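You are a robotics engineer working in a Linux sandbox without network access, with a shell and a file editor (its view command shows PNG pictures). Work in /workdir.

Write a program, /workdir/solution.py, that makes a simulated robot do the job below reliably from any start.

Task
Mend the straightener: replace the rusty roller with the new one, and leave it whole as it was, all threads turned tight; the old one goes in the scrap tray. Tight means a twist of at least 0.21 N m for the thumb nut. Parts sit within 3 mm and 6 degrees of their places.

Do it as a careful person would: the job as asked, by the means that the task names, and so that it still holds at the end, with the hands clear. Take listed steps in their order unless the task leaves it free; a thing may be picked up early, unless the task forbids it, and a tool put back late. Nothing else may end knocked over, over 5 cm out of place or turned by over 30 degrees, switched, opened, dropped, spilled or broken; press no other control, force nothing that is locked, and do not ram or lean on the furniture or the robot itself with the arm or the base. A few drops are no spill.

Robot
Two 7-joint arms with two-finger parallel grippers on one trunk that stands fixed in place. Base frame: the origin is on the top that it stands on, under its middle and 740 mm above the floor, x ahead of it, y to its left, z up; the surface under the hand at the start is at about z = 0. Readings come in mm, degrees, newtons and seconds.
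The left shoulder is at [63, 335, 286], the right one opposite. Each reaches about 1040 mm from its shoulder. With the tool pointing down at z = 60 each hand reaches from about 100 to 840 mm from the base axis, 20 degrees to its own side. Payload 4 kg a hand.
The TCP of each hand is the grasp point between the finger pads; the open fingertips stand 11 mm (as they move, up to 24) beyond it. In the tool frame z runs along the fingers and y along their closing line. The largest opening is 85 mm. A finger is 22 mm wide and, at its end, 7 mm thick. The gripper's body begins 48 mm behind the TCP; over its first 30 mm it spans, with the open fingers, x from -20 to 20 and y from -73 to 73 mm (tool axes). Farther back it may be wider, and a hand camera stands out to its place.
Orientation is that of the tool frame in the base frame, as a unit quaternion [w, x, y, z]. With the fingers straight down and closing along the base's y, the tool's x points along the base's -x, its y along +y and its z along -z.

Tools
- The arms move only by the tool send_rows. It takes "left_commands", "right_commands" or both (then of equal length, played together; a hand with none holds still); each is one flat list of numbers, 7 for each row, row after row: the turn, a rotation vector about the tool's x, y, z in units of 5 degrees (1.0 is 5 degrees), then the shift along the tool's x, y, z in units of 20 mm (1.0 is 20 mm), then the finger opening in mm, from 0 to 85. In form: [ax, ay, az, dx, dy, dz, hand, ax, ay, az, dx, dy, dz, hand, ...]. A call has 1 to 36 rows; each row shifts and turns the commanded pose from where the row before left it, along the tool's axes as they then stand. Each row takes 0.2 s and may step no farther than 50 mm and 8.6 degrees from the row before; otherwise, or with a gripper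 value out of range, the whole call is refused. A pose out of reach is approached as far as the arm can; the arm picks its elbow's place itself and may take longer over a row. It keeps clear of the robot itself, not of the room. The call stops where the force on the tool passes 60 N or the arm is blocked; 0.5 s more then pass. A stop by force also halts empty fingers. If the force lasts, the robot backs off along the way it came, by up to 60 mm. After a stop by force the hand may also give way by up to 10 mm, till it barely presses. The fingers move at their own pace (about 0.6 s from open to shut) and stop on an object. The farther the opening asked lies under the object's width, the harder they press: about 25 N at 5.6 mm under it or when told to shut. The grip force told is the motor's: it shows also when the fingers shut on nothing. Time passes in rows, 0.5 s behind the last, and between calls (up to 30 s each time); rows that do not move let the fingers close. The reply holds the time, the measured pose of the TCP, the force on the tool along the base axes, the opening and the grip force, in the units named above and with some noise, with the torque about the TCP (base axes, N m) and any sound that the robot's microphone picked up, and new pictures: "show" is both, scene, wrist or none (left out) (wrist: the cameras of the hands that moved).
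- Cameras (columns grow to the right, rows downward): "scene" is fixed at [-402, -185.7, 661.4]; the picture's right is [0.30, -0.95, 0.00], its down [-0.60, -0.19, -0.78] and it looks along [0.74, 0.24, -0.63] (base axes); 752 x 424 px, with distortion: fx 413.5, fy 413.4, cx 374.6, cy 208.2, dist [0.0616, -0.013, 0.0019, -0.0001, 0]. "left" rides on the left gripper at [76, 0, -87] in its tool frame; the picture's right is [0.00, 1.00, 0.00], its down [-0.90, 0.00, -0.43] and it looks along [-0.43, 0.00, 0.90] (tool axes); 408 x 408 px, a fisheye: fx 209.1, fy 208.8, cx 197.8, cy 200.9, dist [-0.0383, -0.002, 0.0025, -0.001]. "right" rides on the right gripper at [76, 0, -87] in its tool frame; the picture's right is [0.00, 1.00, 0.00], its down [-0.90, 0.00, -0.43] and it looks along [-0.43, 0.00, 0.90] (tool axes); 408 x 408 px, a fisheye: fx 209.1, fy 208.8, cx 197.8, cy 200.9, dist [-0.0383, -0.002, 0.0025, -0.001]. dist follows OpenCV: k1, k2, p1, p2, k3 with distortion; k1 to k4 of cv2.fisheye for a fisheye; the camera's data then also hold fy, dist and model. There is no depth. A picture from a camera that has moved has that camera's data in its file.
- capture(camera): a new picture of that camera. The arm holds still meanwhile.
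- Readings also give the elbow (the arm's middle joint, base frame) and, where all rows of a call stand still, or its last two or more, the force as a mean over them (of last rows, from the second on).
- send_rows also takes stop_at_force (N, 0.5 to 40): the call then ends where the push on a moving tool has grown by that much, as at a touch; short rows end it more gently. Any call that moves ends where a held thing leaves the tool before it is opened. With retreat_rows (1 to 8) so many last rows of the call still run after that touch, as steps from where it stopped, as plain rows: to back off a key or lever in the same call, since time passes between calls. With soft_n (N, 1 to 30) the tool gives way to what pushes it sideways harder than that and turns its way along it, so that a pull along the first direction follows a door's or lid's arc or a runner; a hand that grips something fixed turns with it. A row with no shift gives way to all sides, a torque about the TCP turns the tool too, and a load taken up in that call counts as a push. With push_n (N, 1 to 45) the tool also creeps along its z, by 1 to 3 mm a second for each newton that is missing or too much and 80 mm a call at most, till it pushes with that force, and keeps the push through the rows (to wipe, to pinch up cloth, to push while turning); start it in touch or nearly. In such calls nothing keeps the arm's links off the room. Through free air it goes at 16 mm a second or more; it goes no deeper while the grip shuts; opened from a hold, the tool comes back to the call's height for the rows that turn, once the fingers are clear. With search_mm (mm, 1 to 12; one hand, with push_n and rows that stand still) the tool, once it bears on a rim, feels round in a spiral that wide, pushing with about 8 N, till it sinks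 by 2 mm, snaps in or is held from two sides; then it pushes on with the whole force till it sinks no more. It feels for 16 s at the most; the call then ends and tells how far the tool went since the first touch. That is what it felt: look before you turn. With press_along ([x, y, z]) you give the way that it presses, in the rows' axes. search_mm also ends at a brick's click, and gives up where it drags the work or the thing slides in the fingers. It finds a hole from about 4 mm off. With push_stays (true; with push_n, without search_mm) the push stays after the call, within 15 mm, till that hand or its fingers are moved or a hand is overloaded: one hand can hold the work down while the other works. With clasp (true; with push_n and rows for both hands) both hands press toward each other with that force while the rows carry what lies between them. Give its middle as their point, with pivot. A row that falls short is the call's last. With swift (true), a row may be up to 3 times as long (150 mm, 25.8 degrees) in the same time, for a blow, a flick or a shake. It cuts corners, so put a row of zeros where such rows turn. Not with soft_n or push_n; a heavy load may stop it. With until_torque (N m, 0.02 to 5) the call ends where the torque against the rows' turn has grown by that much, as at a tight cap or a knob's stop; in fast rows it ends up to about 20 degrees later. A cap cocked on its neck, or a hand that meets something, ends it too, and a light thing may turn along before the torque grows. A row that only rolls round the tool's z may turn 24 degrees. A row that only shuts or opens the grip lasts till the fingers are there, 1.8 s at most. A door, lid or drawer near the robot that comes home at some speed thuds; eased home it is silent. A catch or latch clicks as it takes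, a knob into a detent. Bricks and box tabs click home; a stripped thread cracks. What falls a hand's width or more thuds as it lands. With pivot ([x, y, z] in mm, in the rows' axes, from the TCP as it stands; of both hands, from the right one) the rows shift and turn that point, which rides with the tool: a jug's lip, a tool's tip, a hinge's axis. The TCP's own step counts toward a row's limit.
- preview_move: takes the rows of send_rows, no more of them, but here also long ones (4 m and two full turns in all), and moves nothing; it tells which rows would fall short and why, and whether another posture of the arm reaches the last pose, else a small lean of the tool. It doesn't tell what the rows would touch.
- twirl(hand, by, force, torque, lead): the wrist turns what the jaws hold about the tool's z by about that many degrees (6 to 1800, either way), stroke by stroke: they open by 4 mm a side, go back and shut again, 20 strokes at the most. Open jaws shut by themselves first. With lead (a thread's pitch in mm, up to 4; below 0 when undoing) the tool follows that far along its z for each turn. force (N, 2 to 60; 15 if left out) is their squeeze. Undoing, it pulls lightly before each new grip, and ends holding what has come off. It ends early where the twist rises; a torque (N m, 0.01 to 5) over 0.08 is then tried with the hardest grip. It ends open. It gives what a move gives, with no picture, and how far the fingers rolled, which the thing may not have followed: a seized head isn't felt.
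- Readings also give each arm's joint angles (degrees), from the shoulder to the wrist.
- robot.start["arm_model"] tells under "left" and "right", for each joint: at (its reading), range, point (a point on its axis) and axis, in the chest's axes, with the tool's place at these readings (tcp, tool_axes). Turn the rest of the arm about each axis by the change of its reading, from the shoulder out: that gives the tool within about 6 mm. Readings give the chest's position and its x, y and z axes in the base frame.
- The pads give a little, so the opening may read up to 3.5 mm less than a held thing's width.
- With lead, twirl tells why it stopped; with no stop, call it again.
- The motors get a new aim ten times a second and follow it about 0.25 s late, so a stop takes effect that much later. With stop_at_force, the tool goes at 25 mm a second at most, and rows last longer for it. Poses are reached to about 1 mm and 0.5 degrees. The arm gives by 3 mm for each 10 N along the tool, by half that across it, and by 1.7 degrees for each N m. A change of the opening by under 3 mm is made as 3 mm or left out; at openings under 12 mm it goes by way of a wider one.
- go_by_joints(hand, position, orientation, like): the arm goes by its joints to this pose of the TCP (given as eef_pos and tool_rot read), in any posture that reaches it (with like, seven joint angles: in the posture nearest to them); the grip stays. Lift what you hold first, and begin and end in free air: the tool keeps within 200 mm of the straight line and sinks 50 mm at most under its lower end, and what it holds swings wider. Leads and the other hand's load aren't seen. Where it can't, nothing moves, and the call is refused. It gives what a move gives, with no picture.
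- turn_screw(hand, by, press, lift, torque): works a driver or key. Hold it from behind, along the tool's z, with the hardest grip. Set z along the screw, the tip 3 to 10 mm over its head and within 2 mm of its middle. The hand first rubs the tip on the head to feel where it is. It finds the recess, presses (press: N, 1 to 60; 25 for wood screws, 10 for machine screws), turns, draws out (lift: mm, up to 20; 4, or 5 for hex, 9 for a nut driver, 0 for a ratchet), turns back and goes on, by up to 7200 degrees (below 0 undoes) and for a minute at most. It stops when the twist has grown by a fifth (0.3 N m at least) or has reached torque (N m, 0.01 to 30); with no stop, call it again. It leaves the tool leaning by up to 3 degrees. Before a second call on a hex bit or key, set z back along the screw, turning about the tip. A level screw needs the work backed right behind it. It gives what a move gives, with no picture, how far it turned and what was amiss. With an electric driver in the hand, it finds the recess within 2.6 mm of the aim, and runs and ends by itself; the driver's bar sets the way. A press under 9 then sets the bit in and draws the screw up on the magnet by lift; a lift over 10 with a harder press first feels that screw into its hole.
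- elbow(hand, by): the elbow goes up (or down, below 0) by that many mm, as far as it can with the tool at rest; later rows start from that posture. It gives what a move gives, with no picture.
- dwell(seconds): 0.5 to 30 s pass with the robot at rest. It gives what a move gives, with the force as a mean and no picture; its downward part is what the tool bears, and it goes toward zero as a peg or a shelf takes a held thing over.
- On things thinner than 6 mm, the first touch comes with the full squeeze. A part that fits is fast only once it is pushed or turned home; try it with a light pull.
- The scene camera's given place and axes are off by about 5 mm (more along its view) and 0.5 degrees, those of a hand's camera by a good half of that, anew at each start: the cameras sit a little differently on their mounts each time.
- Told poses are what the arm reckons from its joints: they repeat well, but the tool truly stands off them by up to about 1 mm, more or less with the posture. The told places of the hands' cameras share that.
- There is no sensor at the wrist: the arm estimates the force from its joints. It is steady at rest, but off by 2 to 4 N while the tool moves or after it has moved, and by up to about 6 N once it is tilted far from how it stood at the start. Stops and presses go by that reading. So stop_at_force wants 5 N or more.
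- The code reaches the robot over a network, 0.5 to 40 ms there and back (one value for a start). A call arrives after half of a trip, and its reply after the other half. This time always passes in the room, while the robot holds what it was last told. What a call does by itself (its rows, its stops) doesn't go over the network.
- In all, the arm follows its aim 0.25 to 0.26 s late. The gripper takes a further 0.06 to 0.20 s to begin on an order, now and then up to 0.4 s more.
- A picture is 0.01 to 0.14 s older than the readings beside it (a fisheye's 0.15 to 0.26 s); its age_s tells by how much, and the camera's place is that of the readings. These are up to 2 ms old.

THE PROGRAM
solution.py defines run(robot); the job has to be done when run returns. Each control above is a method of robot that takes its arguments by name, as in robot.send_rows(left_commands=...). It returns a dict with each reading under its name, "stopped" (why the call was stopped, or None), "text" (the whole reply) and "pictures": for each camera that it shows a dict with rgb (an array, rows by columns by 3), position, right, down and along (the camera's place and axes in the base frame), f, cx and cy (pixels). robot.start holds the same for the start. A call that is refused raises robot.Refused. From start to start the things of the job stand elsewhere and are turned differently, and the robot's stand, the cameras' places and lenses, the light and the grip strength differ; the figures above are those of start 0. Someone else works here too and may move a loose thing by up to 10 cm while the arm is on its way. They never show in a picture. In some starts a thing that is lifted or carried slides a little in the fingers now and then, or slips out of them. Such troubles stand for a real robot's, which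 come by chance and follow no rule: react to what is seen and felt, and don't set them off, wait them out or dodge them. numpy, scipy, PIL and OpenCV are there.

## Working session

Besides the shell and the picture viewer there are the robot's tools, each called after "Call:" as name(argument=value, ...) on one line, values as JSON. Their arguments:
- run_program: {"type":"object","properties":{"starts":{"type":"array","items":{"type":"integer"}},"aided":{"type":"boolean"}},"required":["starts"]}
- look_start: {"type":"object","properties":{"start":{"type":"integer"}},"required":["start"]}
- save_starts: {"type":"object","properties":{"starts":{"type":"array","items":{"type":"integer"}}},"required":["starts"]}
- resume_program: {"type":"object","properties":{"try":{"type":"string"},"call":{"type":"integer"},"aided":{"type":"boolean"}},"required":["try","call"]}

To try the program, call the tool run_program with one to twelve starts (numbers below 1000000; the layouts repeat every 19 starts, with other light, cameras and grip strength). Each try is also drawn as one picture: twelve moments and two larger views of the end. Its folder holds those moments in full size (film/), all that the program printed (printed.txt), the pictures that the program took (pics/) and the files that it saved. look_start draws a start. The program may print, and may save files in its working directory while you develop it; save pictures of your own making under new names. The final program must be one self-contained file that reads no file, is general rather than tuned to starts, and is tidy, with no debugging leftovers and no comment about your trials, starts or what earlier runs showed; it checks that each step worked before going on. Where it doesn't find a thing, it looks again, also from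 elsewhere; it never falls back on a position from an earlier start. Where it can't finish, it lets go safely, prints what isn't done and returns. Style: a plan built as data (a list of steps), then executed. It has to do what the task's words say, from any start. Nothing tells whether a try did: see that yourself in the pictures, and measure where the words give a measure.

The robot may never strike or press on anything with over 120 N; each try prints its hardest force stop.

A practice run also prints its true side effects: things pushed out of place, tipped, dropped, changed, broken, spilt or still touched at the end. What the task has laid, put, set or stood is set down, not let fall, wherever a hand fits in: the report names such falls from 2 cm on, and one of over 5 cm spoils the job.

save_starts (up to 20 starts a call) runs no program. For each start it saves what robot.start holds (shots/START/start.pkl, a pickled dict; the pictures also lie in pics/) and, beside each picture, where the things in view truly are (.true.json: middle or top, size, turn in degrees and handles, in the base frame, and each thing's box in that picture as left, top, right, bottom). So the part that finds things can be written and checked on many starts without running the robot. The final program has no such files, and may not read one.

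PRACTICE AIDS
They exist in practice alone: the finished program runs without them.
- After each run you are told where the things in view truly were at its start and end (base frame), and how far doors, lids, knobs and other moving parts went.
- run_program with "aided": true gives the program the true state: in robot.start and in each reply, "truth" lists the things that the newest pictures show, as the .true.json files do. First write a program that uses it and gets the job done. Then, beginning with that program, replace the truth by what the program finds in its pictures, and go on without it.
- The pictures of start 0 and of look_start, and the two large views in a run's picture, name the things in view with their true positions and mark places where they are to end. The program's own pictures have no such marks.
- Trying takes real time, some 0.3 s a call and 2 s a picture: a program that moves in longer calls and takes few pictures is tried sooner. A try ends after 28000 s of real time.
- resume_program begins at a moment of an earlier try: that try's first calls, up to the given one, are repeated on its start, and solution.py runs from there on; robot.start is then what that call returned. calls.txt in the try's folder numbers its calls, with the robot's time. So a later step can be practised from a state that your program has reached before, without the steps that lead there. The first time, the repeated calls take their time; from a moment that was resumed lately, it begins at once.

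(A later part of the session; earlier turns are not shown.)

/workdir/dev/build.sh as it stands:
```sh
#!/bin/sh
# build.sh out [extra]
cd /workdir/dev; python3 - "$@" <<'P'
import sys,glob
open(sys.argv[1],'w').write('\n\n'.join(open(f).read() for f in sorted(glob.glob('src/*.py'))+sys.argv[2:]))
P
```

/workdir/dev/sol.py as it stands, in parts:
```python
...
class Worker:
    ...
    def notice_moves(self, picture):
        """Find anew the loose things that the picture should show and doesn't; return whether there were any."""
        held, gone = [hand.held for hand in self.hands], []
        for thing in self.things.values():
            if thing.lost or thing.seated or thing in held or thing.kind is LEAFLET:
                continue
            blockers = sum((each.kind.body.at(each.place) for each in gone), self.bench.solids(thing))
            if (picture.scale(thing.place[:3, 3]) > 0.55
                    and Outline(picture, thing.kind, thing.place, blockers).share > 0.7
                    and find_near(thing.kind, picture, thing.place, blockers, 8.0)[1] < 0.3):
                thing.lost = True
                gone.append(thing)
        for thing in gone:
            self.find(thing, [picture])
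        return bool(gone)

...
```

```bash
cd /workdir/dev && cat src/10_geometry.py src/20_things.py src/25_arm.py
```

```text
"""Mend the strap straightener: swap its rusty roller for the new one.

The job is the list PLAN at the end of this file. Things are found by fitting
their outlines to the pictures, moves are tried first against a model of the
bench, and each step is checked by sight or touch before the next begins.
Lengths are in mm, angles in degrees, and a pose is a 4 x 4 matrix.
"""
import itertools
from dataclasses import dataclass
from functools import cached_property, lru_cache

import cv2
import numpy as np
from scipy.spatial.transform import Rotation


class Trouble(Exception):
    """Something did not work out; another attempt may."""


# ---------------------------------------------------------------- geometry

X, Y, Z = np.eye(3)
norm = np.linalg.norm


def wrap(degrees):
    return (degrees + 180.0) % 360.0 - 180.0


def unit(vectors):
    return vectors / (norm(vectors, axis=-1, keepdims=True) + 1e-12)


def pose(position=(0, 0, 0), rotation=np.eye(3)):
    result = np.eye(4)
    result[:3, :3], result[:3, 3] = rotation, position
    return result


def shift(x=0.0, y=0.0, z=0.0):
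    return pose((x, y, z))


def turn(axis, degrees):
    x, y, z = axis
    cross = np.array([[0, -z, y], [z, 0, -x], [-y, x, 0]])
    angle = np.radians(degrees)
    return pose(rotation=np.eye(3) + np.sin(angle) * cross + (1 - np.cos(angle)) * cross @ cross)


def motion(six):
    """The pose for a shift and a rotation vector."""
    return pose(six[:3], Rotation.from_rotvec(six[3:6], degrees=True).as_matrix())


def inverse(place):
    return pose(-place[:3, :3].T @ place[:3, 3], place[:3, :3].T)


def apply(place, points):
    return np.asarray(points, float) @ place[:3, :3].T + place[:3, 3]


def nudged(place, six):
    """The pose shifted along, and turned in place about, the base axes."""
    return pose(place[:3, 3] + six[:3], motion(six)[:3, :3] @ place[:3, :3])


def rotation_between(start, end):
    """The rotation vector from one pose to the other, in the first one's axes."""
    return Rotation.from_matrix(start[:3, :3].T @ end[:3, :3]).as_rotvec(degrees=True)


def straight_line(start, end, step, step_angle):
    """Evenly spaced poses that follow start and finish with end."""
    way, rotation = end[:3, 3] - start[:3, 3], rotation_between(start, end)
    count = int(np.ceil(max(norm(way) / step, norm(rotation) / step_angle, 1)))
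    return [pose(way * share) @ start @ motion([0, 0, 0, *rotation * share])
            for share in np.arange(1, count + 1) / count]


def bearing(vector):
    return np.degrees(np.arctan2(vector[1], vector[0]))


def slope(axis):
    """The angle between an axis and straight up."""
    return np.degrees(np.arccos(np.clip(axis[2], -1, 1)))


def apart(one, other):
    """The horizontal distance between two poses."""
    return norm(one[:2, 3] - other[:2, 3])


def grid(*ranges):
    return np.stack(np.meshgrid(*ranges, indexing="ij"), -1).reshape(-1, len(ranges)).astype(float)


def rosette(*rings):
    """Level offsets: none, then so many round each ring of (radius, count)."""
    return [0 * X] + [apply(turn(Z, 360 * number / count), radius * X)
                      for radius, count in rings for number in range(count)]


def spread(half, step):
    return np.linspace(-half, half, int(np.ceil(2 * half / step)) + 1)


class Body:
    """A union of boxes and cylinders: poses, half sizes and corner radii."""

    def __init__(self, poses=(), sizes=()):
        self.poses = np.reshape(poses, (-1, 4, 4)).astype(float)
        self.sizes = np.reshape(sizes, (-1, 4)).astype(float)

    def __add__(self, other):
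        return Body(np.concatenate([self.poses, other.poses]), np.concatenate([self.sizes, other.sizes]))

    def at(self, place):
        return Body(place @ self.poses, self.sizes)

    def distances(self, points):
        """Signed distances, a row for each solid and a column for each point."""
        local = (points[None] - self.poses[:, None, :3, 3]) @ self.poses[:, :3, :3]
        x, y, z = np.moveaxis(np.abs(local) - self.sizes[:, None, :3], -1, 0)
        radius = self.sizes[:, 3:]

        def corner(a, b):
            return np.sqrt(np.maximum(a, 0) ** 2 + np.maximum(b, 0) ** 2) + np.minimum(np.maximum(a, b), 0)

        return corner(corner(x + radius, y + radius) - radius, z)

    def distance(self, points, limit=60.0):
        """Each point's signed distance from the body, up to a limit."""
        middle = points.mean(0, keepdims=True)
        near = self.distances(middle)[:, 0] < norm(points - middle, axis=1).max() + limit
        return Body(self.poses[near], self.sizes[near]).distances(points).min(0, initial=limit)

    def hides(self, points, eye):
        """Which of the points the body hides from the eye."""
        rays, length = unit(eye - points), norm(eye - points, axis=1)
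        along = np.full(len(points), 1.0)
        hidden = np.zeros(len(points), bool)
        live = np.arange(len(points))
        while len(live):
            room = self.distance(points[live] + rays[live] * along[live, None])
            hidden[live] = room < -0.3
            along[live] += np.maximum(room, 1.0 + 0.03 * along[live])
            live = live[~hidden[live] & (along[live] < length[live] - 25)]
        return hidden

    def skin(self, step):
        """Points on the surface, about a step apart."""
        points = []
        for place, (*half, radius) in zip(self.poses, self.sizes):
            cells = grid(*(spread(h, step) for h in half))
            cells = cells[(np.abs(cells) > np.array(half) - 1e-6).any(1)]
            if radius:
                cells[:, :2] = unit(cells[:, :2]) * np.abs(cells[:, :2]).max(1, keepdims=True)
            points.append(apply(place, cells))
        return np.vstack(points)


def box(*ranges):
    low, high = np.sort(ranges, axis=1).T
    return Body(pose((low + high) / 2), [*(high - low) / 2, 0])


def post(radius, low, high, x=0.0, y=0.0):
    return Body(shift(x, y, (low + high) / 2), [radius, radius, (high - low) / 2, radius])


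def rod(start, end, radius):
    """A cylinder round a line, which overhangs both ends by most of its radius."""
    way = np.subtract(end, start, dtype=float)
    side = unit(np.cross(way, [0.3, 0.9, 0.1]))
    place = pose(start + way / 2, np.column_stack([side, np.cross(unit(way), side), unit(way)]))
    return Body(place, [radius, radius, norm(way) / 2 + 0.8 * radius, radius])
# ---------------------------------------------------------------- the things

def circle(radius, lobe_depth=0.0):
    angles = np.linspace(0, 2 * np.pi, 64 if lobe_depth else int(2 * radius) + 10, endpoint=False)
    radii = radius - lobe_depth * np.sin(4 * angles) ** 2
    return np.column_stack([radii * np.cos(angles), radii * np.sin(angles)])


def rectangle(half_x, half_y, step):
    corners = np.array([(1, 1), (-1, 1), (-1, -1), (1, -1), (1, 1)]) * (half_x, half_y)
    return np.vstack([np.linspace(a, b, int(norm(b - a) / step), endpoint=False)
                      for a, b in zip(corners, corners[1:])])


def rim(polygon, height, facing, crease=False):
    """Edge samples round a polygon: point, tangent and the normals of the two faces.

    An edge counts as seen where only one of its faces looks at the camera.
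    A crease is seen wherever its flat face does.
    """
    points = np.column_stack([polygon, np.full(len(polygon), height)])
    following = np.roll(points, -1, 0)
    tangents = unit(following - points)
    flat, side = np.tile(facing * Z, (len(points), 1)), np.cross(tangents, Z)
    return np.stack([(points + following) / 2, tangents, flat, 0.01 * side - flat if crease else side], 1)


def prism(polygon, low, high):
    """Edge samples of a prism: both rims and the convex upright edges."""
    top = rim(polygon, high, 1)
    upright = [((*corner, z), Z, before, after)
               for corner, before, after in zip(polygon, np.roll(top[:, 3], 1, 0), top[:, 3])
               if np.cross(before, after)[2] > 1e-6 for z in np.arange(low + 2, high - 1, 3.5)]
    return np.vstack([top, rim(polygon, low, -1), np.reshape(upright, (-1, 4, 3))])


def bore(radius, height, facing=1, centre=(0, 0), crease=True):
    return rim(circle(radius)[::-1] + centre, height, facing, crease)


@dataclass(eq=False)
class Kind:
    """A sort of thing, with its origin in the middle of its foot."""
    body: Body
    edges: np.ndarray
    colour: str
    height: float
    width: float = 0.0          # between the fingers
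    hold: tuple = (0.0, 0.0)    # the heights between which the pads bear
    squeeze: float = 8.0        # how far under its width the jaws are sent
    lean: float = 45.0          # how far the fingers may lean against its axis
    lift: float = 42.0          # how far the hand stands off before and after

    @cached_property
    def skin(self):
        return self.body.skin(5.0 if self.height < 32 else 10.0)

    @property
    def opening(self):
        return round(self.width + 14 if self.width > 20 else 36)

    def grip(self, tilt):
        """The thing's pose in the tool frame when the fingers lean so far against its axis."""
        tips = self.hold[0] + 11 * abs(np.sin(np.radians(tilt)))
        middle = (tips + self.hold[1]) / 2
        beyond = (middle - tips) / np.cos(np.radians(tilt)) - finger_reach(self.width)
        return inverse(pointing_down(middle * Z, 0, tilt) @ shift(z=beyond))


def ring(radius, hole, height, colour, tips, **handling):
    deep = height > hole
    edges = np.vstack([prism(circle(radius - 0.2), 0.4, height - 0.4),
                       bore(hole, height, crease=deep), bore(hole, 0, -1, crease=deep)])
    return Kind(post(radius, 0, height), edges, colour, height, 2 * radius, (tips, height), **handling)


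# Places and heights in the straightener's frame: origin on the bench, x along it.
PINS = ((-37, -22), (37, -22), (-74, 22), (0, 22), (74, 22))
STUDS = ((-112, -22), (112, -22))
BASE_TOP, ROLLER_TOP, PLATE_SEAT, PLATE_TOP, WASHER_TOP = 20.0, 50.0, 59.5, 67.5, 72.5
PIN_TOP, STUD_TOP = 68.0, 83.0
THREAD_PITCH, THREAD_LENGTH = 1.25, 8.5
TRAY_FLOOR = 4.0

WASHER = ring(12.0, 5.3, 5.0, "black", tips=0.8, lean=8)
COLLAR = ring(13.0, 6.3, 9.0, "yellow", tips=1.5, lean=15)
NEW_ROLLER = ring(20.0, 6.3, 30.0, "steel", tips=9.0, lift=62)
RUSTY_ROLLER = ring(20.0, 6.3, 30.0, "rust", tips=9.0, lift=62)
NUT = Kind(post(10, 0, 14) + post(14.8, 14, 24),
           np.vstack([prism(circle(10), 0, 14), prism(circle(16.5, 2.0), 14, 24)]),
           "black", 24.0, 32.5, (9.0, 24.0))
PLATE = Kind(box((-128, 128), (-38, 38), (0, 8)) + box((-30, 30), (-7, 7), (8, 34)),
             np.vstack([prism(rectangle(128, 38, 4), 0, 8)]
                       + [bore(7.0, 8, centre=pin, crease=False) for pin in PINS]),
             "yellow", 34.0, 14.0, (12.0, 34.0), squeeze=14.0, lean=15)
TRAY = Kind(box((-65, 65), (-55, 55), (0, 4))
            + box((-65, -59), (-55, 55), (0, 35)) + box((59, 65), (-55, 55), (0, 35))
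            + box((-65, 65), (-55, -49), (0, 35)) + box((-65, 65), (49, 55), (0, 35)),
            prism(rectangle(65, 55, 5), 0, 35), "red", 35.0)

SHEET = shift(0, -96, 0) @ turn(X, 63) @ shift(0, 148, 0)
LEAFLET = Kind(box((-210, 210), (-148, 148), (-12, 0)).at(SHEET)
               + box((-210, 210), (-30, 97), (0, 110)) + box((-210, 210), (20, 70), (110, 210)),
               rim(rectangle(210, 148, 10), 0, 1, crease=True) @ SHEET[:3, :3].T
               + np.outer([1, 0, 0, 0], SHEET[:3, 3]), "paper", 265.0)

FRAME = sum([post(5.5, 0, PIN_TOP, *pin) for pin in PINS]
            + [post(9, 0, PLATE_SEAT, *stud) + post(4, 0, STUD_TOP, *stud) for stud in STUDS],
            box((-135, 135), (-48, 48), (0, BASE_TOP)) + box((-158, 158), (-12, 12), (0, 7)))
MAST = (post(55, -20, 95) + box((-120, 74), (-28, 28), (85, 118))
        + rod((0, 0, 112), (-200, 0, 800), 22) + box((-290, -130), (-90, 90), (760, 900))
        + box((5, 115), (275, 385), (-20, 3)) + box((5, 115), (-385, -275), (-20, 3)))


@dataclass(eq=False)
class Thing:
    """One thing on the bench, and what is known of it."""
    name: str
    kind: Kind
    place: np.ndarray = None    # where it was last seen or left
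    seat: np.ndarray = None     # its place in the straightener
    seated: bool = False
    lost: bool = True


def finger_reach(opening):
    """How far the fingertips stand beyond the TCP."""
    return np.sqrt(57.15 ** 2 - (opening / 2 - 5.3) ** 2) - 33.0


@lru_cache(maxsize=None)
def gripper(opening):
    """The hand in the tool frame: its body, and points on its fingers and on the rest."""
    tip, inner, span = finger_reach(opening), opening / 2, 63 + opening / 8.5
    fingers = Body()
    rest = (box((-18, 18), (-span, span), (-90, -48)) + post(39, -142, -68) + post(37, -230, -142)
            + box((35, 70), (-45, 45), (-163, -140))
            + box((-14, 14), (-14, 14), (-28, 0)).at(shift(76, 0, -87) @ turn(Y, -25.5)))
    for side in (-1, 1):
        fingers += box((-11, 11), (side * inner, side * (inner + 7.5)), (tip - 38, tip))
        fingers += box((-6, 6), (side * inner, side * (inner + 13)), (tip - 38, tip - 12))
        rest += box((-17, 17), (side * inner, side * (inner + 31)), (tip - 72, tip - 36))
    return fingers + rest, fingers.skin(6.0), rest.skin(15.0)
# ---------------------------------------------------------------- kinematics

def pointing_down(position, azimuth, tilt=0.0):
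    """A tool pose with the camera on the side of the azimuth; a tilt swings the fingers that way."""
    return pose(position) @ turn(Z, azimuth) @ turn(X, 180) @ turn(Y, tilt)


def way_out(tool):
    """The way in which the tool draws back: straight up if it is nearly upright, else along its fingers."""
    return Z if slope(-tool[:3, 2]) < 12 else -tool[:3, 2]


def backed_off(tool, distance):
    return pose(distance * way_out(tool)) @ tool


def turned(tool, axis, degrees):
    """The tool carried round the upright line through a place."""
    return pose(axis[:3, 3]) @ turn(Z, degrees) @ pose(-axis[:3, 3]) @ tool


def turning(tool, axis, degrees):
    """The steps of such a turn, slow enough for the wrist to make it without swinging the elbow."""
    count = int(np.ceil(abs(degrees) / 8.0))
    return [turned(tool, axis, degrees * done / count) for done in range(1, count + 1)]


class Arm:
    """The joints of one arm."""

    def __init__(self, start, side):
        model = start["arm_model"][side]
        chest = pose(start["chest position"], np.transpose(start["chest axes"]))
        self.rest, self.limits = np.array(model["at"]), np.array(model["range"])
        self.points = apply(chest, model["point"])
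        self.axes = unit(np.array(model["axis"]) @ chest[:3, :3].T)
        self.tool = chest @ pose(model["tcp"], Rotation.from_matrix(np.transpose(model["tool_axes"])).as_matrix())
        self.foot = self.points[0] * (1, 1, 0)
        self.column = post(51, -20, 335, *self.foot[:2])

    def posture(self, joints):
        """A point on each joint's axis, those axes, and the pose of the tool."""
        moved, points, axes = np.eye(4), [], []
        for point, axis, angle in zip(self.points, self.axes, joints - self.rest):
            points.append(moved[:3, :3] @ point + moved[:3, 3])
            axes.append(moved[:3, :3] @ axis)
            step = turn(axis, angle)
            step[:3, 3] = point - step[:3, :3] @ point
            moved = moved @ step
        return np.array(points), np.array(axes), moved @ self.tool

    def solve(self, tool):
        """The joint angles that reach this tool pose with the elbow up, or None."""
        wrist = apply(tool @ inverse(self.tool), self.points[5])
        if not 200 < norm((wrist - self.foot)[:2]) or norm(wrist - self.points[1]) > 745:
            return None
        joints = np.array([bearing(wrist - self.foot) * self.axes[0, 2], 30, 0, 100, 0, 50, 0])
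        _, axes, reached = self.posture(joints)
        joints[6] = bearing([reached[:3, 0] @ tool[:3, 0], np.cross(reached[:3, 0], tool[:3, 0]) @ axes[6]])
        free = [0, 1, 3, 4, 5, 6]
        for _ in range(15):
            points, axes, reached = self.posture(joints)
            error = np.concatenate([(tool - reached)[:3, 3] / 300,
                                    reached[:3, :3] @ np.radians(rotation_between(reached, tool))])
            if norm(error) < 2e-3:
                joints = wrap(joints)
                within = (joints > self.limits[:, 0] + 5) & (joints < self.limits[:, 1] - 5)
                return joints if within.all() and joints[3] > 16 else None
            jacobian = np.hstack([np.cross(axes, reached[:3, 3] - points) / 300, axes])[free]
            step = np.linalg.solve(jacobian @ jacobian.T + 1e-3 * np.eye(6), jacobian @ error)
            joints[free] += np.degrees(step * min(1, 0.5 / np.abs(step).max()))
        return None

    def links(self, joints):
        """Points along the upper arm and the forearm."""
        shoulder, elbow, wrist = self.posture(joints)[0][[1, 3, 5]]
        return np.vstack([np.linspace(shoulder, elbow, 12)[4:], np.linspace(elbow, wrist, 9)])

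    def body(self, joints, opening):
        points, _, tool = self.posture(joints)
        return (self.column + rod(points[1], points[3], 52) + rod(points[3], points[5], 48)
                + rod(points[5], points[6], 40) + gripper(round(opening))[0].at(tool))
```

```bash
cd /workdir/dev && cat src/30_vision.py src/40_finding.py; cat lg.sh moved.py
```

```text
# ---------------------------------------------------------------- vision

# Colours as log(red / green) and log(blue / green) against the bench's, with their spreads.
COLOURS = {
    "bench": ((0.0, 0.0), (0.11, 0.11)),
    "black": ((0.14, -0.13), (0.22, 0.28)),
    "steel": ((0.08, -0.13), (0.18, 0.25)),
    "paper": ((0.16, -0.18), (0.12, 0.13)),
    "yellow": ((0.32, -1.05), (0.28, 0.7)),
    "rust": ((0.6, -0.5), (0.38, 0.35)),
    "red": ((0.82, -0.2), (0.48, 0.3)),
}


def likeness(colour, chroma):
    middle, width = COLOURS[colour]
    square = (((chroma - middle) / width) ** 2).sum(-1)
    return np.float32(1 / (1 + square * square * square))


class Picture:
    """One camera picture, with the pose of the camera and the bench's colour in it."""

    def __init__(self, data, bench, correction, robot):
        self.lens, self.robot = data, robot
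        self.told = pose(data["position"], np.column_stack([data["right"], data["down"], data["along"]]))
        self.camera = self.told @ correction
        self.rgb = cv2.GaussianBlur(np.asarray(data["rgb"], np.float32), (0, 0), 0.9)
        self.bench = self.bluest_ahead() if bench is None else bench

    @property
    def eye(self):
        return self.camera[:3, 3]

    def project(self, points):
        x, y, z = np.moveaxis((points - self.eye) @ self.camera[:3, :3], -1, 0)
        k = self.lens.get("dist", np.zeros(5))
        if self.lens.get("model") == "fisheye":
            off_axis = np.sqrt(x * x + y * y) + 1e-9
            angle = np.minimum(np.arctan2(off_axis, z), 1.5)
            scale = angle * np.polyval([*k[::-1], 1], angle * angle) / off_axis
            u, v = x * scale, y * scale
        else:
            a, b = np.clip([x / np.maximum(z, 1e-3), y / np.maximum(z, 1e-3)], -1.3, 1.3)
            square = a * a + b * b
            scale = np.polyval([k[4], k[1], k[0], 1], np.minimum(square, 1.7))
            u = a * scale + 2 * k[2] * a * b + k[3] * (square + 2 * a * a)
            v = b * scale + 2 * k[3] * a * b + k[2] * (square + 2 * b * b)
        return np.stack([self.lens["cx"] + self.lens["f"] * u,
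                         self.lens["cy"] + self.lens.get("fy", self.lens["f"]) * v], -1)

    def scale(self, points):
        """About how many pixels a mm takes up at the points."""
        return self.lens["f"] / norm(points - self.eye, axis=-1)

    @staticmethod
    def sample(image, pixels, interpolation=cv2.INTER_LINEAR):
        count = pixels.size // 2
        block = np.zeros((count // 256 + 1, 256, 2), np.float32)
        block.reshape(-1, 2)[:count] = pixels.reshape(-1, 2)
        values = cv2.remap(image, block, None, interpolation)
        return values.reshape(len(block) * 256, -1)[:count].reshape(pixels.shape[:-1] + image.shape[2:])

    def at(self, image, points):
        return self.sample(image, self.project(points))

    @cached_property
    def field(self):
        """1 inside the field of view, 0 outside."""
        rows, columns = np.indices(self.rgb.shape[:2])
        inside = np.zeros(self.rgb.shape[:2], np.float32)
        inside[3:-3, 3:-3] = 1
        if self.lens.get("model") == "fisheye":
            inside *= np.hypot(columns - self.lens["cx"], rows - self.lens["cy"]) < 1.03 * self.lens["f"]
        return inside

    @cached_property
    def clear(self):
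        """1 where the picture shows something other than the robot, else 0."""
        clear = self.field.copy()
        for place, size in zip(self.robot.poses, self.robot.sizes):
            points = Body(place, size).skin(40.0)
            points = points[unit(points - self.eye) @ self.camera[:3, 2] > 0.4]
            if len(points) > 2 and norm(points - self.eye, axis=1).min() > 25:
                cv2.fillConvexPoly(clear, cv2.convexHull(self.project(points).round().astype(np.int32)), 0)
        return clear

    @cached_property
    def chroma(self):
        logs = np.log(self.rgb + 4)
        return logs[..., ::2] - logs[..., 1:2]

    def bluest_ahead(self):
        """The colour of the bluest part of what lies before the robot, which is the bench."""
        points = grid(np.arange(100, 700, 15), spread(350, 15), [0])
        colours = self.at(self.chroma, points[self.at(self.clear, points) > 0.99])
        blueness = colours @ (-1, 1)
        return np.median(colours[blueness > np.percentile(blueness, 90) - 0.17], 0)

    def likeness(self, colour):
        """Near 1 where the picture has this colour, else near 0. "print" stands for sharp detail."""
        if colour == "print":
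            return cv2.dilate(np.float32(norm(self.edge_directions, axis=-1) > 0.8), np.ones((9, 9)))
        return likeness(colour, self.chroma - self.bench)

    @cached_property
    def gradients(self):
        """Colour gradients along the columns and the rows, in units of the grain."""
        across = cv2.Scharr(self.rgb, cv2.CV_32F, 1, 0)
        down = cv2.Scharr(self.rgb, cv2.CV_32F, 0, 1)
        grain = np.sqrt(np.percentile((across ** 2 + down ** 2).sum(-1)[self.field > 0], 35)) + 4
        return across / grain, down / grain

    @cached_property
    def edge_directions(self):
        """Cosine and sine of twice the edges' direction, fading where there is no edge."""
        across, down = self.gradients
        xx, yy, xy = (across ** 2).sum(-1), (down ** 2).sum(-1), (across * down).sum(-1)
        return np.dstack([xx - yy, 2 * xy]) * (self.field / (xx + yy + 4))[..., None]

    def shows(self, points, blockers=Body()):
        """Which points are in the field of view and not behind the robot or the blockers."""
        shown = self.at(self.field, points) > 0.99
        shown[shown] = ~(blockers + self.robot).hides(points[shown], self.eye)
        return shown


class Outline:
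    """The part of a thing's outline that a picture should show, were the thing at this place."""

    def __init__(self, picture, kind, place, blockers=Body()):
        points, _, face, other_face = np.moveaxis(kind.edges, 1, 0)
        sight = apply(inverse(place), picture.eye) - points
        edges = kind.edges[(face * sight).sum(1) * (other_face * sight).sum(1) < 0]
        shown = picture.shows(apply(place, edges[:, 0]), blockers + kind.body.at(place))
        self.picture, self.place, self.share = picture, place, shown.sum() / max(len(shown), 1)
        self.points, tangents, face, other_face = np.moveaxis(edges[shown], 1, 0)
        self.pixels, ahead, outside = picture.project(apply(place, [
            self.points, self.points + 0.3 * tangents, self.points + 0.3 * unit(face + other_face)]))
        normals = unit(ahead - self.pixels)[:, ::-1] * (1, -1)
        self.normals = normals * np.sign((normals * (outside - self.pixels)).sum(1, keepdims=True))

    def best_shift(self, shifts):
        """The shift at which the picture's edges best run along the outline, and how well they do."""
        if self.share < 0.2:
            return shifts[0], 0.0
        u, v = self.normals.T
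        found = self.picture.at(self.picture.edge_directions, apply(self.place, self.points) + shifts[:, None])
        scores = (found * np.column_stack([u * u - v * v, 2 * u * v])).sum(-1).mean(1)
        return shifts[scores.argmax()], scores.max() * min(1.0, self.share + 0.4)

    def edge_offsets(self, reach):
        """How many pixels outward the picture's edge lies at each point, and how clear it is (0 to 1)."""
        steps = np.arange(-reach - 0.5, reach + 0.75, 0.5)
        pixels = self.pixels[:, None] + steps[:, None] * self.normals[:, None]
        across, down = (Picture.sample(image, pixels, cv2.INTER_CUBIC) for image in self.picture.gradients)
        u, v = self.normals.T[..., None, None]
        steep, askew = norm(across * u + down * v, axis=-1), norm(across * v - down * u, axis=-1)
        before, middle, after = steep[:, :-2], steep[:, 1:-1], steep[:, 2:]
        peaks = np.maximum(middle - askew[:, 1:-1], 0) * (middle >= before) * (middle > after)
        best = np.arange(len(peaks)), (np.sqrt(peaks) * np.exp(-0.5 * (steps[1:-1] / reach) ** 2)).argmax(1)
        bend = np.maximum(2 * middle - before - after, 1e-6)
        fine = np.clip(0.25 * (after - before) / bend, -0.25, 0.25)
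        return steps[1:-1][best[1]] + fine[best], peaks[best] ** 4 / (peaks[best] ** 4 + 4)

    def quality(self):
        """The share of the outline that lies on an edge of the picture."""
        if self.share < 0.2:
            return 0.0
        offsets, clearness = self.edge_offsets(2.5)
        return float(np.mean(clearness / (1 + (offsets / 1.3) ** 4))) * min(1.0, self.share + 0.55)


def fit_outlines(kind, pictures, places_for, freedom, blockers=Body(), reaches=(4, 3, 2)):
    """The values for which places_for(values), one place a picture, lays the outline on the edges.

    freedom tells for each value how far it is expected to stray from zero.
    One more value takes up the swelling of bright things by blur.
    """
    freedom = np.append(freedom, 0.3)
    free = np.flatnonzero(freedom)
    values = np.zeros(len(freedom))
    for reach in reaches:
        outlines = [Outline(picture, kind, place, blockers)
                    for picture, place in zip(pictures, places_for(values[:-1]))]
        offsets, clearness = np.hstack([outline.edge_offsets(reach) for outline in outlines])

        def outward(trial):
            return trial[-1] + np.concatenate([
                ((line.picture.project(apply(place, line.points)) - line.pixels) * line.normals).sum(1)
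                for line, place in zip(outlines, places_for(trial[:-1]))])

        now = outward(values)
        slopes = np.column_stack([(outward(values + 0.01 * row) - now) / 0.01 for row in np.eye(len(values))[free]])
        stiffness = 1 / freedom[free] ** 2
        step = np.zeros(len(free))
        for scale in (reach, reach / 2, reach / 3, reach / 3):
            weights = clearness / (1 + ((offsets - now - slopes @ step) / scale) ** 2) ** 2
            step = np.linalg.solve(slopes.T * weights @ slopes + np.diag(stiffness),
                                   slopes.T @ (weights * (offsets - now)) - stiffness * values[free])
        values[free] += step
    return values[:-1]


def refine(kind, pictures, place, blockers=Body(), freedom=(5, 5, 0, 0, 0, 20), reaches=(4, 3, 2)):
    """A better place for a thing that is roughly known, and the quality of the fit."""
    values = fit_outlines(kind, pictures, lambda six: [nudged(place, six)] * len(pictures),
                          freedom, blockers, reaches)
    place = nudged(place, values)
    outlines = [Outline(picture, kind, place, blockers) for picture in pictures]
    return place, np.average([line.quality() for line in outlines], weights=[line.share + 1e-6 for line in outlines])


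def colour_match(kind, picture, place, blockers=Body()):
    """How well the picture has the thing's colour where the thing would be."""
    points = apply(place, np.random.default_rng(0).permutation(kind.skin)[:400])
    points = points[picture.shows(points, blockers + kind.body.at(place))]
    if len(points) < 5:
        return 0.0
    inner = 0.75 * points + 0.25 * apply(place, kind.height / 2 * Z)
    return float(likeness(kind.colour, np.median(picture.at(picture.chroma, inner), 0) - picture.bench))
# ---------------------------------------------------------------- finding things

CELL = 8.0
MAP_AXES = np.arange(-400, 1300, CELL), np.arange(-1000, 1000, CELL)
MAP_SHAPE = tuple(map(len, MAP_AXES))
MAP = grid(*MAP_AXES, [0])


def from_above(pictures, colour, height):
    """A map of one level: 1 where the pictures have this colour, -1 where another, 0 where unseen."""
    total, count = np.zeros(len(MAP), np.float32), np.zeros(len(MAP), np.float32)
    for picture in pictures:
        pixels = picture.project(MAP + height * Z)
        seen = picture.sample(picture.clear, pixels)
        total += seen * (2 * picture.sample(picture.likeness(colour), pixels) - 1)
        count += seen
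    return (total / np.maximum(count, 1)).reshape(MAP_SHAPE)


def match_pattern(pictures, pattern, level):
    """The place at which a pattern of (colour, weight, points) best fits the pictures."""
    yaws = np.arange(0, 360, 5)
    scores = np.zeros((len(yaws), *MAP_SHAPE), np.float32)
    for colour, weight, points in pattern:
        for height in set(points[:, 2]):
            layer = from_above(pictures, colour, level + height) * weight / len(points)
            for score, yaw in zip(scores, yaws):
                for offset in apply(turn(Z, yaw), points[points[:, 2] == height]):
                    score += np.roll(layer, -np.round(offset[:2] / CELL).astype(int), (0, 1))
    best_yaw, cell = divmod(scores.argmax(), len(MAP))
    return pose(MAP[cell] + level * Z) @ turn(Z, yaws[best_yaw])


def flat_pattern(colour, half_x, half_y, height):
    around = rectangle(half_x + 16, half_y + 16, 25)
    return [(colour, 1.0, grid(spread(half_x - 6, 25), spread(half_y - 6, 25), [height])),
            (colour, -0.5, np.column_stack([around, np.full(len(around), height)]))]


PATTERNS = {
    PLATE: flat_pattern("yellow", 128, 38, 6),
    TRAY: flat_pattern("red", 65, 55, 20),
    LEAFLET: [("paper", 1.0, apply(SHEET, grid(spread(200, 40), [-136, -50, 50, 136], [0]))),
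              ("paper", -0.3, apply(SHEET, grid([-238, -222, 222, 238], [-136, -50, 50], [0]))),
              ("print", 0.7, apply(SHEET, grid(spread(160, 40), [-100, -50, 50, 120], [0]))),
              ("bench", 0.6, grid(spread(200, 50), [-110, -125], [0]))],
}


def find_large(kind, pictures, level, blockers=Body()):
    """Where the plate, the tray or the leaflet most likely is, and how sure that is (0 to 1)."""
    guess = match_pattern(pictures, PATTERNS[kind], level)
    place, _ = refine(kind, pictures, guess, blockers, (5, 5, 0, 0, 0, 3), (6, 5, 3))
    own = [refine(kind, [picture], place, blockers, (4, 4, 4, 0, 0, 1), (6, 3, 2)) for picture in pictures]
    return place, max(quality * colour_match(kind, picture, fitted, blockers)
                      for picture, (fitted, quality) in zip(pictures, own))


def bench_outline(pictures, level):
    """The convex polygon round the robot's feet and what is seen of the bench."""
    seen = np.uint8(np.max([from_above([picture], "bench", level) for picture in pictures], 0) > 0.3)
    seen = cv2.morphologyEx(seen, cv2.MORPH_OPEN, np.ones((5, 5)))
    _, labels = cv2.connectedComponents(cv2.dilate(seen, np.ones((13, 13))))
    main = labels == np.bincount(labels[seen > 0], minlength=1).argmax()
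    points = np.vstack([MAP[(main & (seen > 0)).ravel(), :2], [(-60, 0), (0, -390), (0, 390)]])
    return cv2.convexHull(np.float32(points))[:, 0].astype(float)


def depth_inside(polygon, points):
    """How far each point lies inside a convex polygon, seen from above."""
    inward = unit(np.roll(polygon, -1, 0) - polygon)[:, ::-1] * (-1, 1)
    return (points[:, :2] @ inward.T - (polygon * inward).sum(1)).min(1)


def find_near(kind, picture, place, blockers, reach=12.0):
    """Where a thing is that should be within reach of this place, and how sure that is (0 to 1)."""
    shifts = grid(spread(reach, 1.5), spread(reach, 1.5), [0])
    found = []
    for spin in (0, 15, 30) if kind is NUT else (0,):
        guess = place @ turn(Z, spin)
        offset, _ = Outline(picture, kind, guess, blockers).best_shift(shifts)
        found.append(refine(kind, [picture], pose(offset) @ guess, blockers, reaches=(3, 2, 2)))
    place, quality = max(found, key=lambda result: result[1])
    return place, quality * (0.5 + 0.5 * colour_match(kind, picture, place, blockers))


def guesses_in(picture, kind, places, blockers):
    """The few best matches of a thing's outline within 20 mm of any of these places."""
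    middles = np.reshape([apply(place, kind.height / 2 * Z) for place in places], (-1, 3))
    detail = picture.at(picture.likeness("print") * picture.clear,
                        middles[:, None] + grid([-14, 0, 14], [-14, 0, 14], [0]))
    worth_trying = (detail.max(1) > 0.5) & (picture.scale(middles) * kind.width > 9)
    shifts = grid(spread(20, 2.5), spread(20, 2.5), [0])
    guesses = []
    for place in itertools.compress(places, worth_trying):
        offset, score = Outline(picture, kind, place, blockers).best_shift(shifts)
        guess = pose(offset) @ place
        core = 0.6 * kind.skin + 0.2 * kind.height * Z
        if score > 0.3 and blockers.distance(apply(guess, core)).min() > 0:
            guesses.append((score, guess))
    return [guess for _, guess in sorted(guesses, key=lambda each: -each[0])[:4]]


def find_small(kind, pictures, places, blockers):
    """Where near any of these places a small part most likely is, and how sure that is (0 to 1)."""
    best = None, 0.0
    for source in pictures:
        for guess in guesses_in(source, kind, places, blockers):
            found = [find_near(kind, picture, guess, blockers, 5 + 6 / picture.scale(guess[:3, 3]))
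                     for picture in pictures]
            weights = np.array([(Outline(picture, kind, guess, blockers).share * picture.scale(guess[:3, 3])) ** 2
                                for picture in pictures])
            votes = weights * [sure for _, sure in found] / (weights.sum() + (4 / kind.width) ** 2)
            if votes.sum() > best[1]:
                best = found[votes.argmax()][0], votes.sum()
        if best[1] > 0.75:
            break
    return best
#!/bin/sh
# lg.sh run from to
awk "/$2/,/$3/" /workdir/runs/$1/log.txt | sed -E 's/ \[(-?[0-9]+, ){6}-?[0-9]+\]//; s/<attempt.*<run//; s/<attempt//; s/ +/ /g; s/\{.stopped.: .stopped in row [0-9]+ \((left|right) hand\)//; s/, /,/g' | cut -c1-${4:-150}
import pickle,glob,sys,numpy as np
# list jumps of things in the truth between shots
for run in sys.argv[1:]:
    seen=[]
    for f in sorted(glob.glob(f'/workdir/runs/{run}/shot???.pkl')):
        d=pickle.load(open(f,'rb'))
        if d['frame'] is None or d['things']['new roller'][0] is None: continue
        P=np.array([v[0][:2,3] for v in d['things'].values() if v[0] is not None])
        for t in d['truth'] or []:
            if 'centre' not in t or t['foot_top_z'][0]>d['frame'][2,3]+15 and t['name'] in('roller','bronze collar','rusty roller'): continue
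            c=np.array(t['centre'][:2])
            if np.linalg.norm(P-c,axis=1).min()>(8 if t['name'] not in('leaflet','scrap tray') else 14) and not any(np.linalg.norm(c-s)<4 for s in seen):
                seen.append(c); print(run,f[-7:-4],d['tag'][:30],t['name'],t['centre'],t['yaw'],t['tilt'],t['foot_top_z'])
```

```bash
cd /workdir/dev && sed -i 's/blockers, 8.0)\[1\] < 0.3):/blockers, 8.0)[1] < FAIRLY_SURE):/' src/70_job.py && grep -n "FAIRLY_SURE" src/70_job.py && ./build.sh ../solution.py debug.py; ./build.sh sol.py; python3 -c "import sol"
```

```text
3:SURE, FAIRLY_SURE = 0.5, 0.38
73:        reach, least = (2.0, FAIRLY_SURE) if thing.seated else (12.0, SURE)
113:                    and find_near(thing.kind, picture, thing.place, blockers, 8.0)[1] < FAIRLY_SURE):
158:        if sure > FAIRLY_SURE:
```

Call:
run_program(starts=[3,5,13,4,6,8], aided=true)

```text
start 3: the program ran to its end; ended at 1252 s after 766 calls; force stops 0; side effects: none; picture: runs/022_start3/film.png
truly, at the start (base frame, mm): roller middle [249.0, -112.0, 32.0], turned -98.0 degrees; roller middle [238.0, -185.0, 32.0], turned -98.0 degrees; roller middle [228.0, -259.0, 32.0], turned -98.0 degrees; roller middle [116.0, -260.0, 12.0], turned -12.0 degrees; roller middle [190.0, -216.0, 32.0], turned -98.0 degrees; bridge plate middle [217.0, -182.0, 74.0], turned -98.0 degrees; black washer middle [212.0, -68.0, 67.0], turned -98.0 degrees; black washer middle [179.0, -290.0, 67.0], turned -98.0 degrees; thumb nut middle [211.0, -68.0, 85.0], turned 6.0 degrees; thumb nut middle [179.0, -290.0, 84.0], turned 39.0 degrees; rusty roller middle [200.0, -142.0, 32.0], turned -98.0 degrees; scrap top [217.0, 104.0, 1.0], turned -127.0 degrees; leaflet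 middle [519.0, -313.0, 130.0], turned -103.0 degrees
truly, at the end (base frame, mm): roller middle [249.0, -112.0, 32.0], turned -98.0 degrees; bronze collar middle [249.0, -112.0, 52.0], turned -98.0 degrees; roller middle [238.0, -185.0, 32.0], turned -98.0 degrees; bronze collar middle [238.0, -185.0, 52.0], turned -98.0 degrees; roller middle [228.0, -259.0, 32.0], turned -98.0 degrees; bronze collar middle [228.0, -259.0, 52.0], turned -98.0 degrees; roller middle [200.0, -143.0, 32.0], turned -35.0 degrees; bronze collar middle [200.0, -142.0, 52.0], turned -99.0 degrees; roller middle [190.0, -216.0, 32.0], turned -98.0 degrees; bronze collar middle [190.0, -216.0, 52.0], turned -98.0 degrees; bridge plate middle [381.0, 249.0, 14.0], turned 11.0 degrees; black washer middle [312.0, 32.0, 0.0], turned -68.0 degrees; black washer middle [472.0, -16.0, 0.0], turned -173.0 degrees; thumb nut middle [168.0, -1.0, 11.0], turned -122.0 degrees; thumb nut middle [401.0, 25.0, 11.0], turned -115.0 degrees; rusty roller middle [218.0, 104.0, 16.0], turned -47.0 degrees
While trying to put the plate back: the plate does not go onto its seat
While trying to put the plate back: the plate does not go onto its seat
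While trying to put the plate back: the plate does not go onto its seat
While trying to put the plate back: the plate does not go onto its seat
While trying to put the plate back: the plate does not go onto its seat
While trying to put the plate back: the plate does not go onto its seat
Not done: put the plate back; put the first washer back; put the second washer back; screw the first nut tight; screw the second n
cpu 34.6

start 5: the program ran to its end; ended at 1126 s after 459 calls; force stops 0; side effects: none; picture: runs/022_start5/film.png
truly, at the start (base frame, mm): roller middle [561.0, 70.0, 25.0], turned -170.0 degrees; roller middle [488.0, 57.0, 25.0], turned -170.0 degrees; roller middle [415.0, 43.0, 25.0], turned -170.0 degrees; roller middle [249.0, -97.0, 5.0], turned 172.0 degrees; roller middle [443.0, 93.0, 25.0], turned -170.0 degrees; bridge plate middle [484.0, 78.0, 67.0], turned -170.0 degrees; black washer middle [590.0, 120.0, 61.0], turned -170.0 degrees; black washer middle [370.0, 80.0, 61.0], turned -170.0 degrees; thumb nut middle [590.0, 120.0, 78.0], turned -163.0 degrees; thumb nut middle [370.0, 80.0, 77.0], turned -170.0 degrees; rusty roller middle [516.0, 107.0, 25.0], turned -170.0 degrees; scrap top [856.0, 185.0, -6.0], turned -172.0 degrees; leaflet middle [485.0, -214.0, 123.0], turned -166.0 degrees
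truly, at the end (base frame, mm): roller middle [561.0, 70.0, 25.0], turned -170.0 degrees; roller middle [488.0, 57.0, 25.0], turned -170.0 degrees; roller middle [415.0, 43.0, 25.0], turned -170.0 degrees; roller middle [516.0, 107.0, 25.0], turned -115.0 degrees; roller middle [443.0, 93.0, 25.0], turned -170.0 degrees; bridge plate middle [484.0, 78.0, 67.0], turned -169.0 degrees; black washer middle [589.0, 121.0, 60.0], turned -170.0 degrees; black washer middle [370.0, 81.0, 60.0], turned -167.0 degrees; thumb nut middle [590.0, 120.0, 77.0], turned 175.0 degrees; thumb nut middle [370.0, 80.0, 77.0], turned -158.0 degrees; rusty roller middle [841.0, 184.0, 9.0], turned 23.0 degrees; scrap top [856.0, 185.0, -6.0], turned -172.0 degrees; leaflet middle [485.0, -214.0, 123.0], turned -166.0 degrees
While trying to screw the first nut tight: the first nut does not go onto its seat
The straightener is mended.
cpu 40.1

start 13: the program ran to its end; ended at 1203 s after 493 calls; force stops 0; side effects: none; picture: runs/022_start13/film.png
truly, at the start (base frame, mm): roller middle [202.0, -75.0, 28.0], turned -101.0 degrees; roller middle [188.0, -148.0, 28.0], turned -101.0 degrees; roller middle [174.0, -220.0, 28.0], turned -101.0 degrees; roller middle [246.0, -214.0, 8.0], turned 102.0 degrees; roller middle [138.0, -176.0, 28.0], turned -101.0 degrees; bridge plate middle [166.0, -144.0, 70.0], turned -101.0 degrees; black washer middle [166.0, -29.0, 63.0], turned -101.0 degrees; black washer middle [124.0, -250.0, 63.0], turned -101.0 degrees; thumb nut middle [166.0, -29.0, 81.0], turned -137.0 degrees; thumb nut middle [124.0, -250.0, 80.0], turned -101.0 degrees; rusty roller middle [152.0, -103.0, 28.0], turned -101.0 degrees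; scrap top [328.0, 166.0, -3.0], turned -67.0 degrees; leaflet middle [434.0, -276.0, 126.0], turned -114.0 degrees; scrap tray middle [328.0, 166.0, 11.0], turned -67.0 degrees
truly, at the end (base frame, mm): roller middle [188.0, -148.0, 28.0], turned -101.0 degrees; roller middle [152.0, -103.0, 28.0], turned 32.0 degrees; roller middle [138.0, -176.0, 28.0], turned -101.0 degrees; bridge plate middle [166.0, -144.0, 70.0], turned -101.0 degrees; black washer middle [123.0, -250.0, 63.0], turned -100.0 degrees; thumb nut middle [166.0, -29.0, 80.0], turned 49.0 degrees; thumb nut middle [124.0, -250.0, 80.0], turned -115.0 degrees; rusty roller middle [325.0, 162.0, 12.0], turned -38.0 degrees; scrap top [328.0, 166.0, -3.0], turned -67.0 degrees
The straightener is mended.
cpu 34.9

start 4: the program ran to its end; ended at 1157 s after 436 calls; force stops 0; side effects: none; picture: runs/022_start4/film.png
truly, at the start (base frame, mm): roller middle [272.0, 133.0, 25.0], turned -103.0 degrees; roller middle [256.0, 61.0, 25.0], turned -103.0 degrees; roller middle [239.0, -11.0, 25.0], turned -103.0 degrees; roller middle [98.0, -1.0, 5.0], turned 74.0 degrees; roller middle [204.0, 35.0, 25.0], turned -103.0 degrees; bridge plate middle [234.0, 66.0, 67.0], turned -103.0 degrees; black washer middle [238.0, 180.0, 61.0], turned -103.0 degrees; black washer middle [187.0, -38.0, 61.0], turned -103.0 degrees; thumb nut middle [238.0, 180.0, 77.0], turned 60.0 degrees; thumb nut middle [187.0, -38.0, 77.0], turned -103.0 degrees; rusty roller middle [221.0, 107.0, 25.0], turned -103.0 degrees; scrap top [367.0, 325.0, -6.0], turned -89.0 degrees; leaflet middle [496.0, -35.0, 123.0], turned -93.0 degrees; scrap tray middle [367.0, 325.0, 8.0],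 turned -89.0 degrees
truly, at the end (base frame, mm): roller middle [272.0, 133.0, 25.0], turned -103.0 degrees; roller middle [256.0, 61.0, 25.0], turned -103.0 degrees; roller middle [221.0, 107.0, 25.0], turned -147.0 degrees; roller middle [204.0, 35.0, 25.0], turned -103.0 degrees; bridge plate middle [235.0, 66.0, 67.0], turned -103.0 degrees; black washer middle [238.0, 181.0, 61.0], turned -101.0 degrees; black washer middle [187.0, -37.0, 61.0], turned -91.0 degrees; thumb nut middle [238.0, 180.0, 77.0], turned -141.0 degrees; thumb nut middle [187.0, -38.0, 77.0], turned -99.0 degrees; rusty roller middle [364.0, 324.0, 9.0], turned 151.0 degrees; scrap top [367.0, 325.0, -6.0], turned -89.0 degrees
The straightener is mended.
cpu 37.1

start 6: the program ran to its end; ended at 1425 s after 662 calls; force stops 0; side effects: none; picture: runs/022_start6/film.png
truly, at the start (base frame, mm): roller middle [246.0, 80.0, 26.0], turned -104.0 degrees; roller middle [228.0, 8.0, 26.0], turned -104.0 degrees; roller middle [209.0, -64.0, 26.0], turned -104.0 degrees; roller middle [127.0, -218.0, 6.0], turned 180.0 degrees; bronze collar middle [194.0, 55.0, 45.0], turned -104.0 degrees; roller middle [176.0, -17.0, 26.0], turned -104.0 degrees; bronze collar middle [176.0, -17.0, 45.0], turned -104.0 degrees; bridge plate middle [206.0, 13.0, 67.0], turned -104.0 degrees; black washer middle [213.0, 127.0, 61.0], turned -104.0 degrees; black washer middle [157.0, -90.0, 61.0], turned -104.0 degrees; thumb nut middle [213.0, 127.0, 77.0], turned -104.0 degrees; thumb nut middle [157.0, -90.0, 78.0], turned 53.0 degrees; rusty roller middle [194.0, 55.0, 26.0], turned -104.0 degrees; scrap top [377.0, 292.0, -5.0], turned -83.0 degrees; leaflet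 middle [536.0, -33.0, 123.0], turned -108.0 degrees; scrap tray middle [377.0, 292.0, 8.0], turned -83.0 degrees
truly, at the end (base frame, mm): roller middle [246.0, 80.0, 26.0], turned -104.0 degrees; bronze collar middle [246.0, 80.0, 45.0], turned -104.0 degrees; roller middle [228.0, 8.0, 26.0], turned -104.0 degrees; bronze collar middle [228.0, 8.0, 45.0], turned -104.0 degrees; roller middle [209.0, -64.0, 26.0], turned -104.0 degrees; bronze collar middle [209.0, -64.0, 45.0], turned -104.0 degrees; roller middle [194.0, 55.0, 26.0], turned 58.0 degrees; bronze collar middle [194.0, 55.0, 45.0], turned -110.0 degrees; roller middle [176.0, -17.0, 26.0], turned -104.0 degrees; bronze collar middle [176.0, -17.0, 45.0], turned -104.0 degrees; bridge plate middle [206.0, 14.0, 67.0], turned -104.0 degrees; black washer middle [212.0, 127.0, 61.0], turned -99.0 degrees; black washer middle [157.0, -90.0, 61.0], turned -75.0 degrees; thumb nut middle [213.0, 127.0, 77.0], turned -82.0 degrees; thumb nut middle [157.0, -90.0, 77.0], turned 66.0 degrees; rusty roller middle [375.0, 287.0, 10.0], turned -124.0 degrees
While trying to put the plate back: the plate slipped out of the fingers
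While trying to put the plate back: the plate does not go onto its seat
While trying to put the plate back: the plate does not go onto its seat
While trying to put the plate back: the plate slipped out of the fingers
The straightener is mended.
cpu 39.7

start 8: the program ran to its end; ended at 1088 s after 411 calls; force stops 0; side effects: none; picture: runs/022_start8/film.png
truly, at the start (base frame, mm): roller middle [532.0, -38.0, 29.0], turned 177.0 degrees; roller middle [458.0, -35.0, 29.0], turned 177.0 degrees; roller middle [384.0, -31.0, 29.0], turned 177.0 degrees; roller middle [260.0, -54.0, 9.0], turned -88.0 degrees; roller middle [423.0, 11.0, 29.0], turned 177.0 degrees; bridge plate middle [459.0, -13.0, 71.0], turned 177.0 degrees; black washer middle [572.0, 4.0, 64.0], turned 177.0 degrees; black washer middle [348.0, 15.0, 64.0], turned 177.0 degrees; thumb nut middle [572.0, 4.0, 81.0], turned 177.0 degrees; thumb nut middle [348.0, 15.0, 82.0], turned -78.0 degrees; rusty roller middle [497.0, 8.0, 29.0], turned 177.0 degrees; scrap top [742.0, -86.0, -2.0], turned 164.0 degrees; leaflet middle [437.0, -347.0, 127.0], turned 177.0 degrees
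truly, at the end (base frame, mm): roller middle [532.0, -38.0, 29.0], turned 177.0 degrees; roller middle [458.0, -35.0, 29.0], turned 177.0 degrees; roller middle [384.0, -31.0, 29.0], turned 177.0 degrees; roller middle [497.0, 8.0, 29.0], turned -150.0 degrees; roller middle [423.0, 11.0, 29.0], turned 177.0 degrees; bridge plate middle [460.0, -12.0, 71.0], turned 177.0 degrees; black washer middle [572.0, 4.0, 64.0], turned 175.0 degrees; black washer middle [348.0, 15.0, 64.0], turned -170.0 degrees; thumb nut middle [572.0, 4.0, 81.0], turned 36.0 degrees; thumb nut middle [348.0, 15.0, 81.0], turned -102.0 degrees; rusty roller middle [745.0, -87.0, 13.0], turned -147.0 degrees; scrap top [742.0, -86.0, -2.0], turned 164.0 degrees; leaflet middle [437.0, -347.0, 127.0], turned 177.0 degrees
The straightener is mended.
cpu 34.2
```

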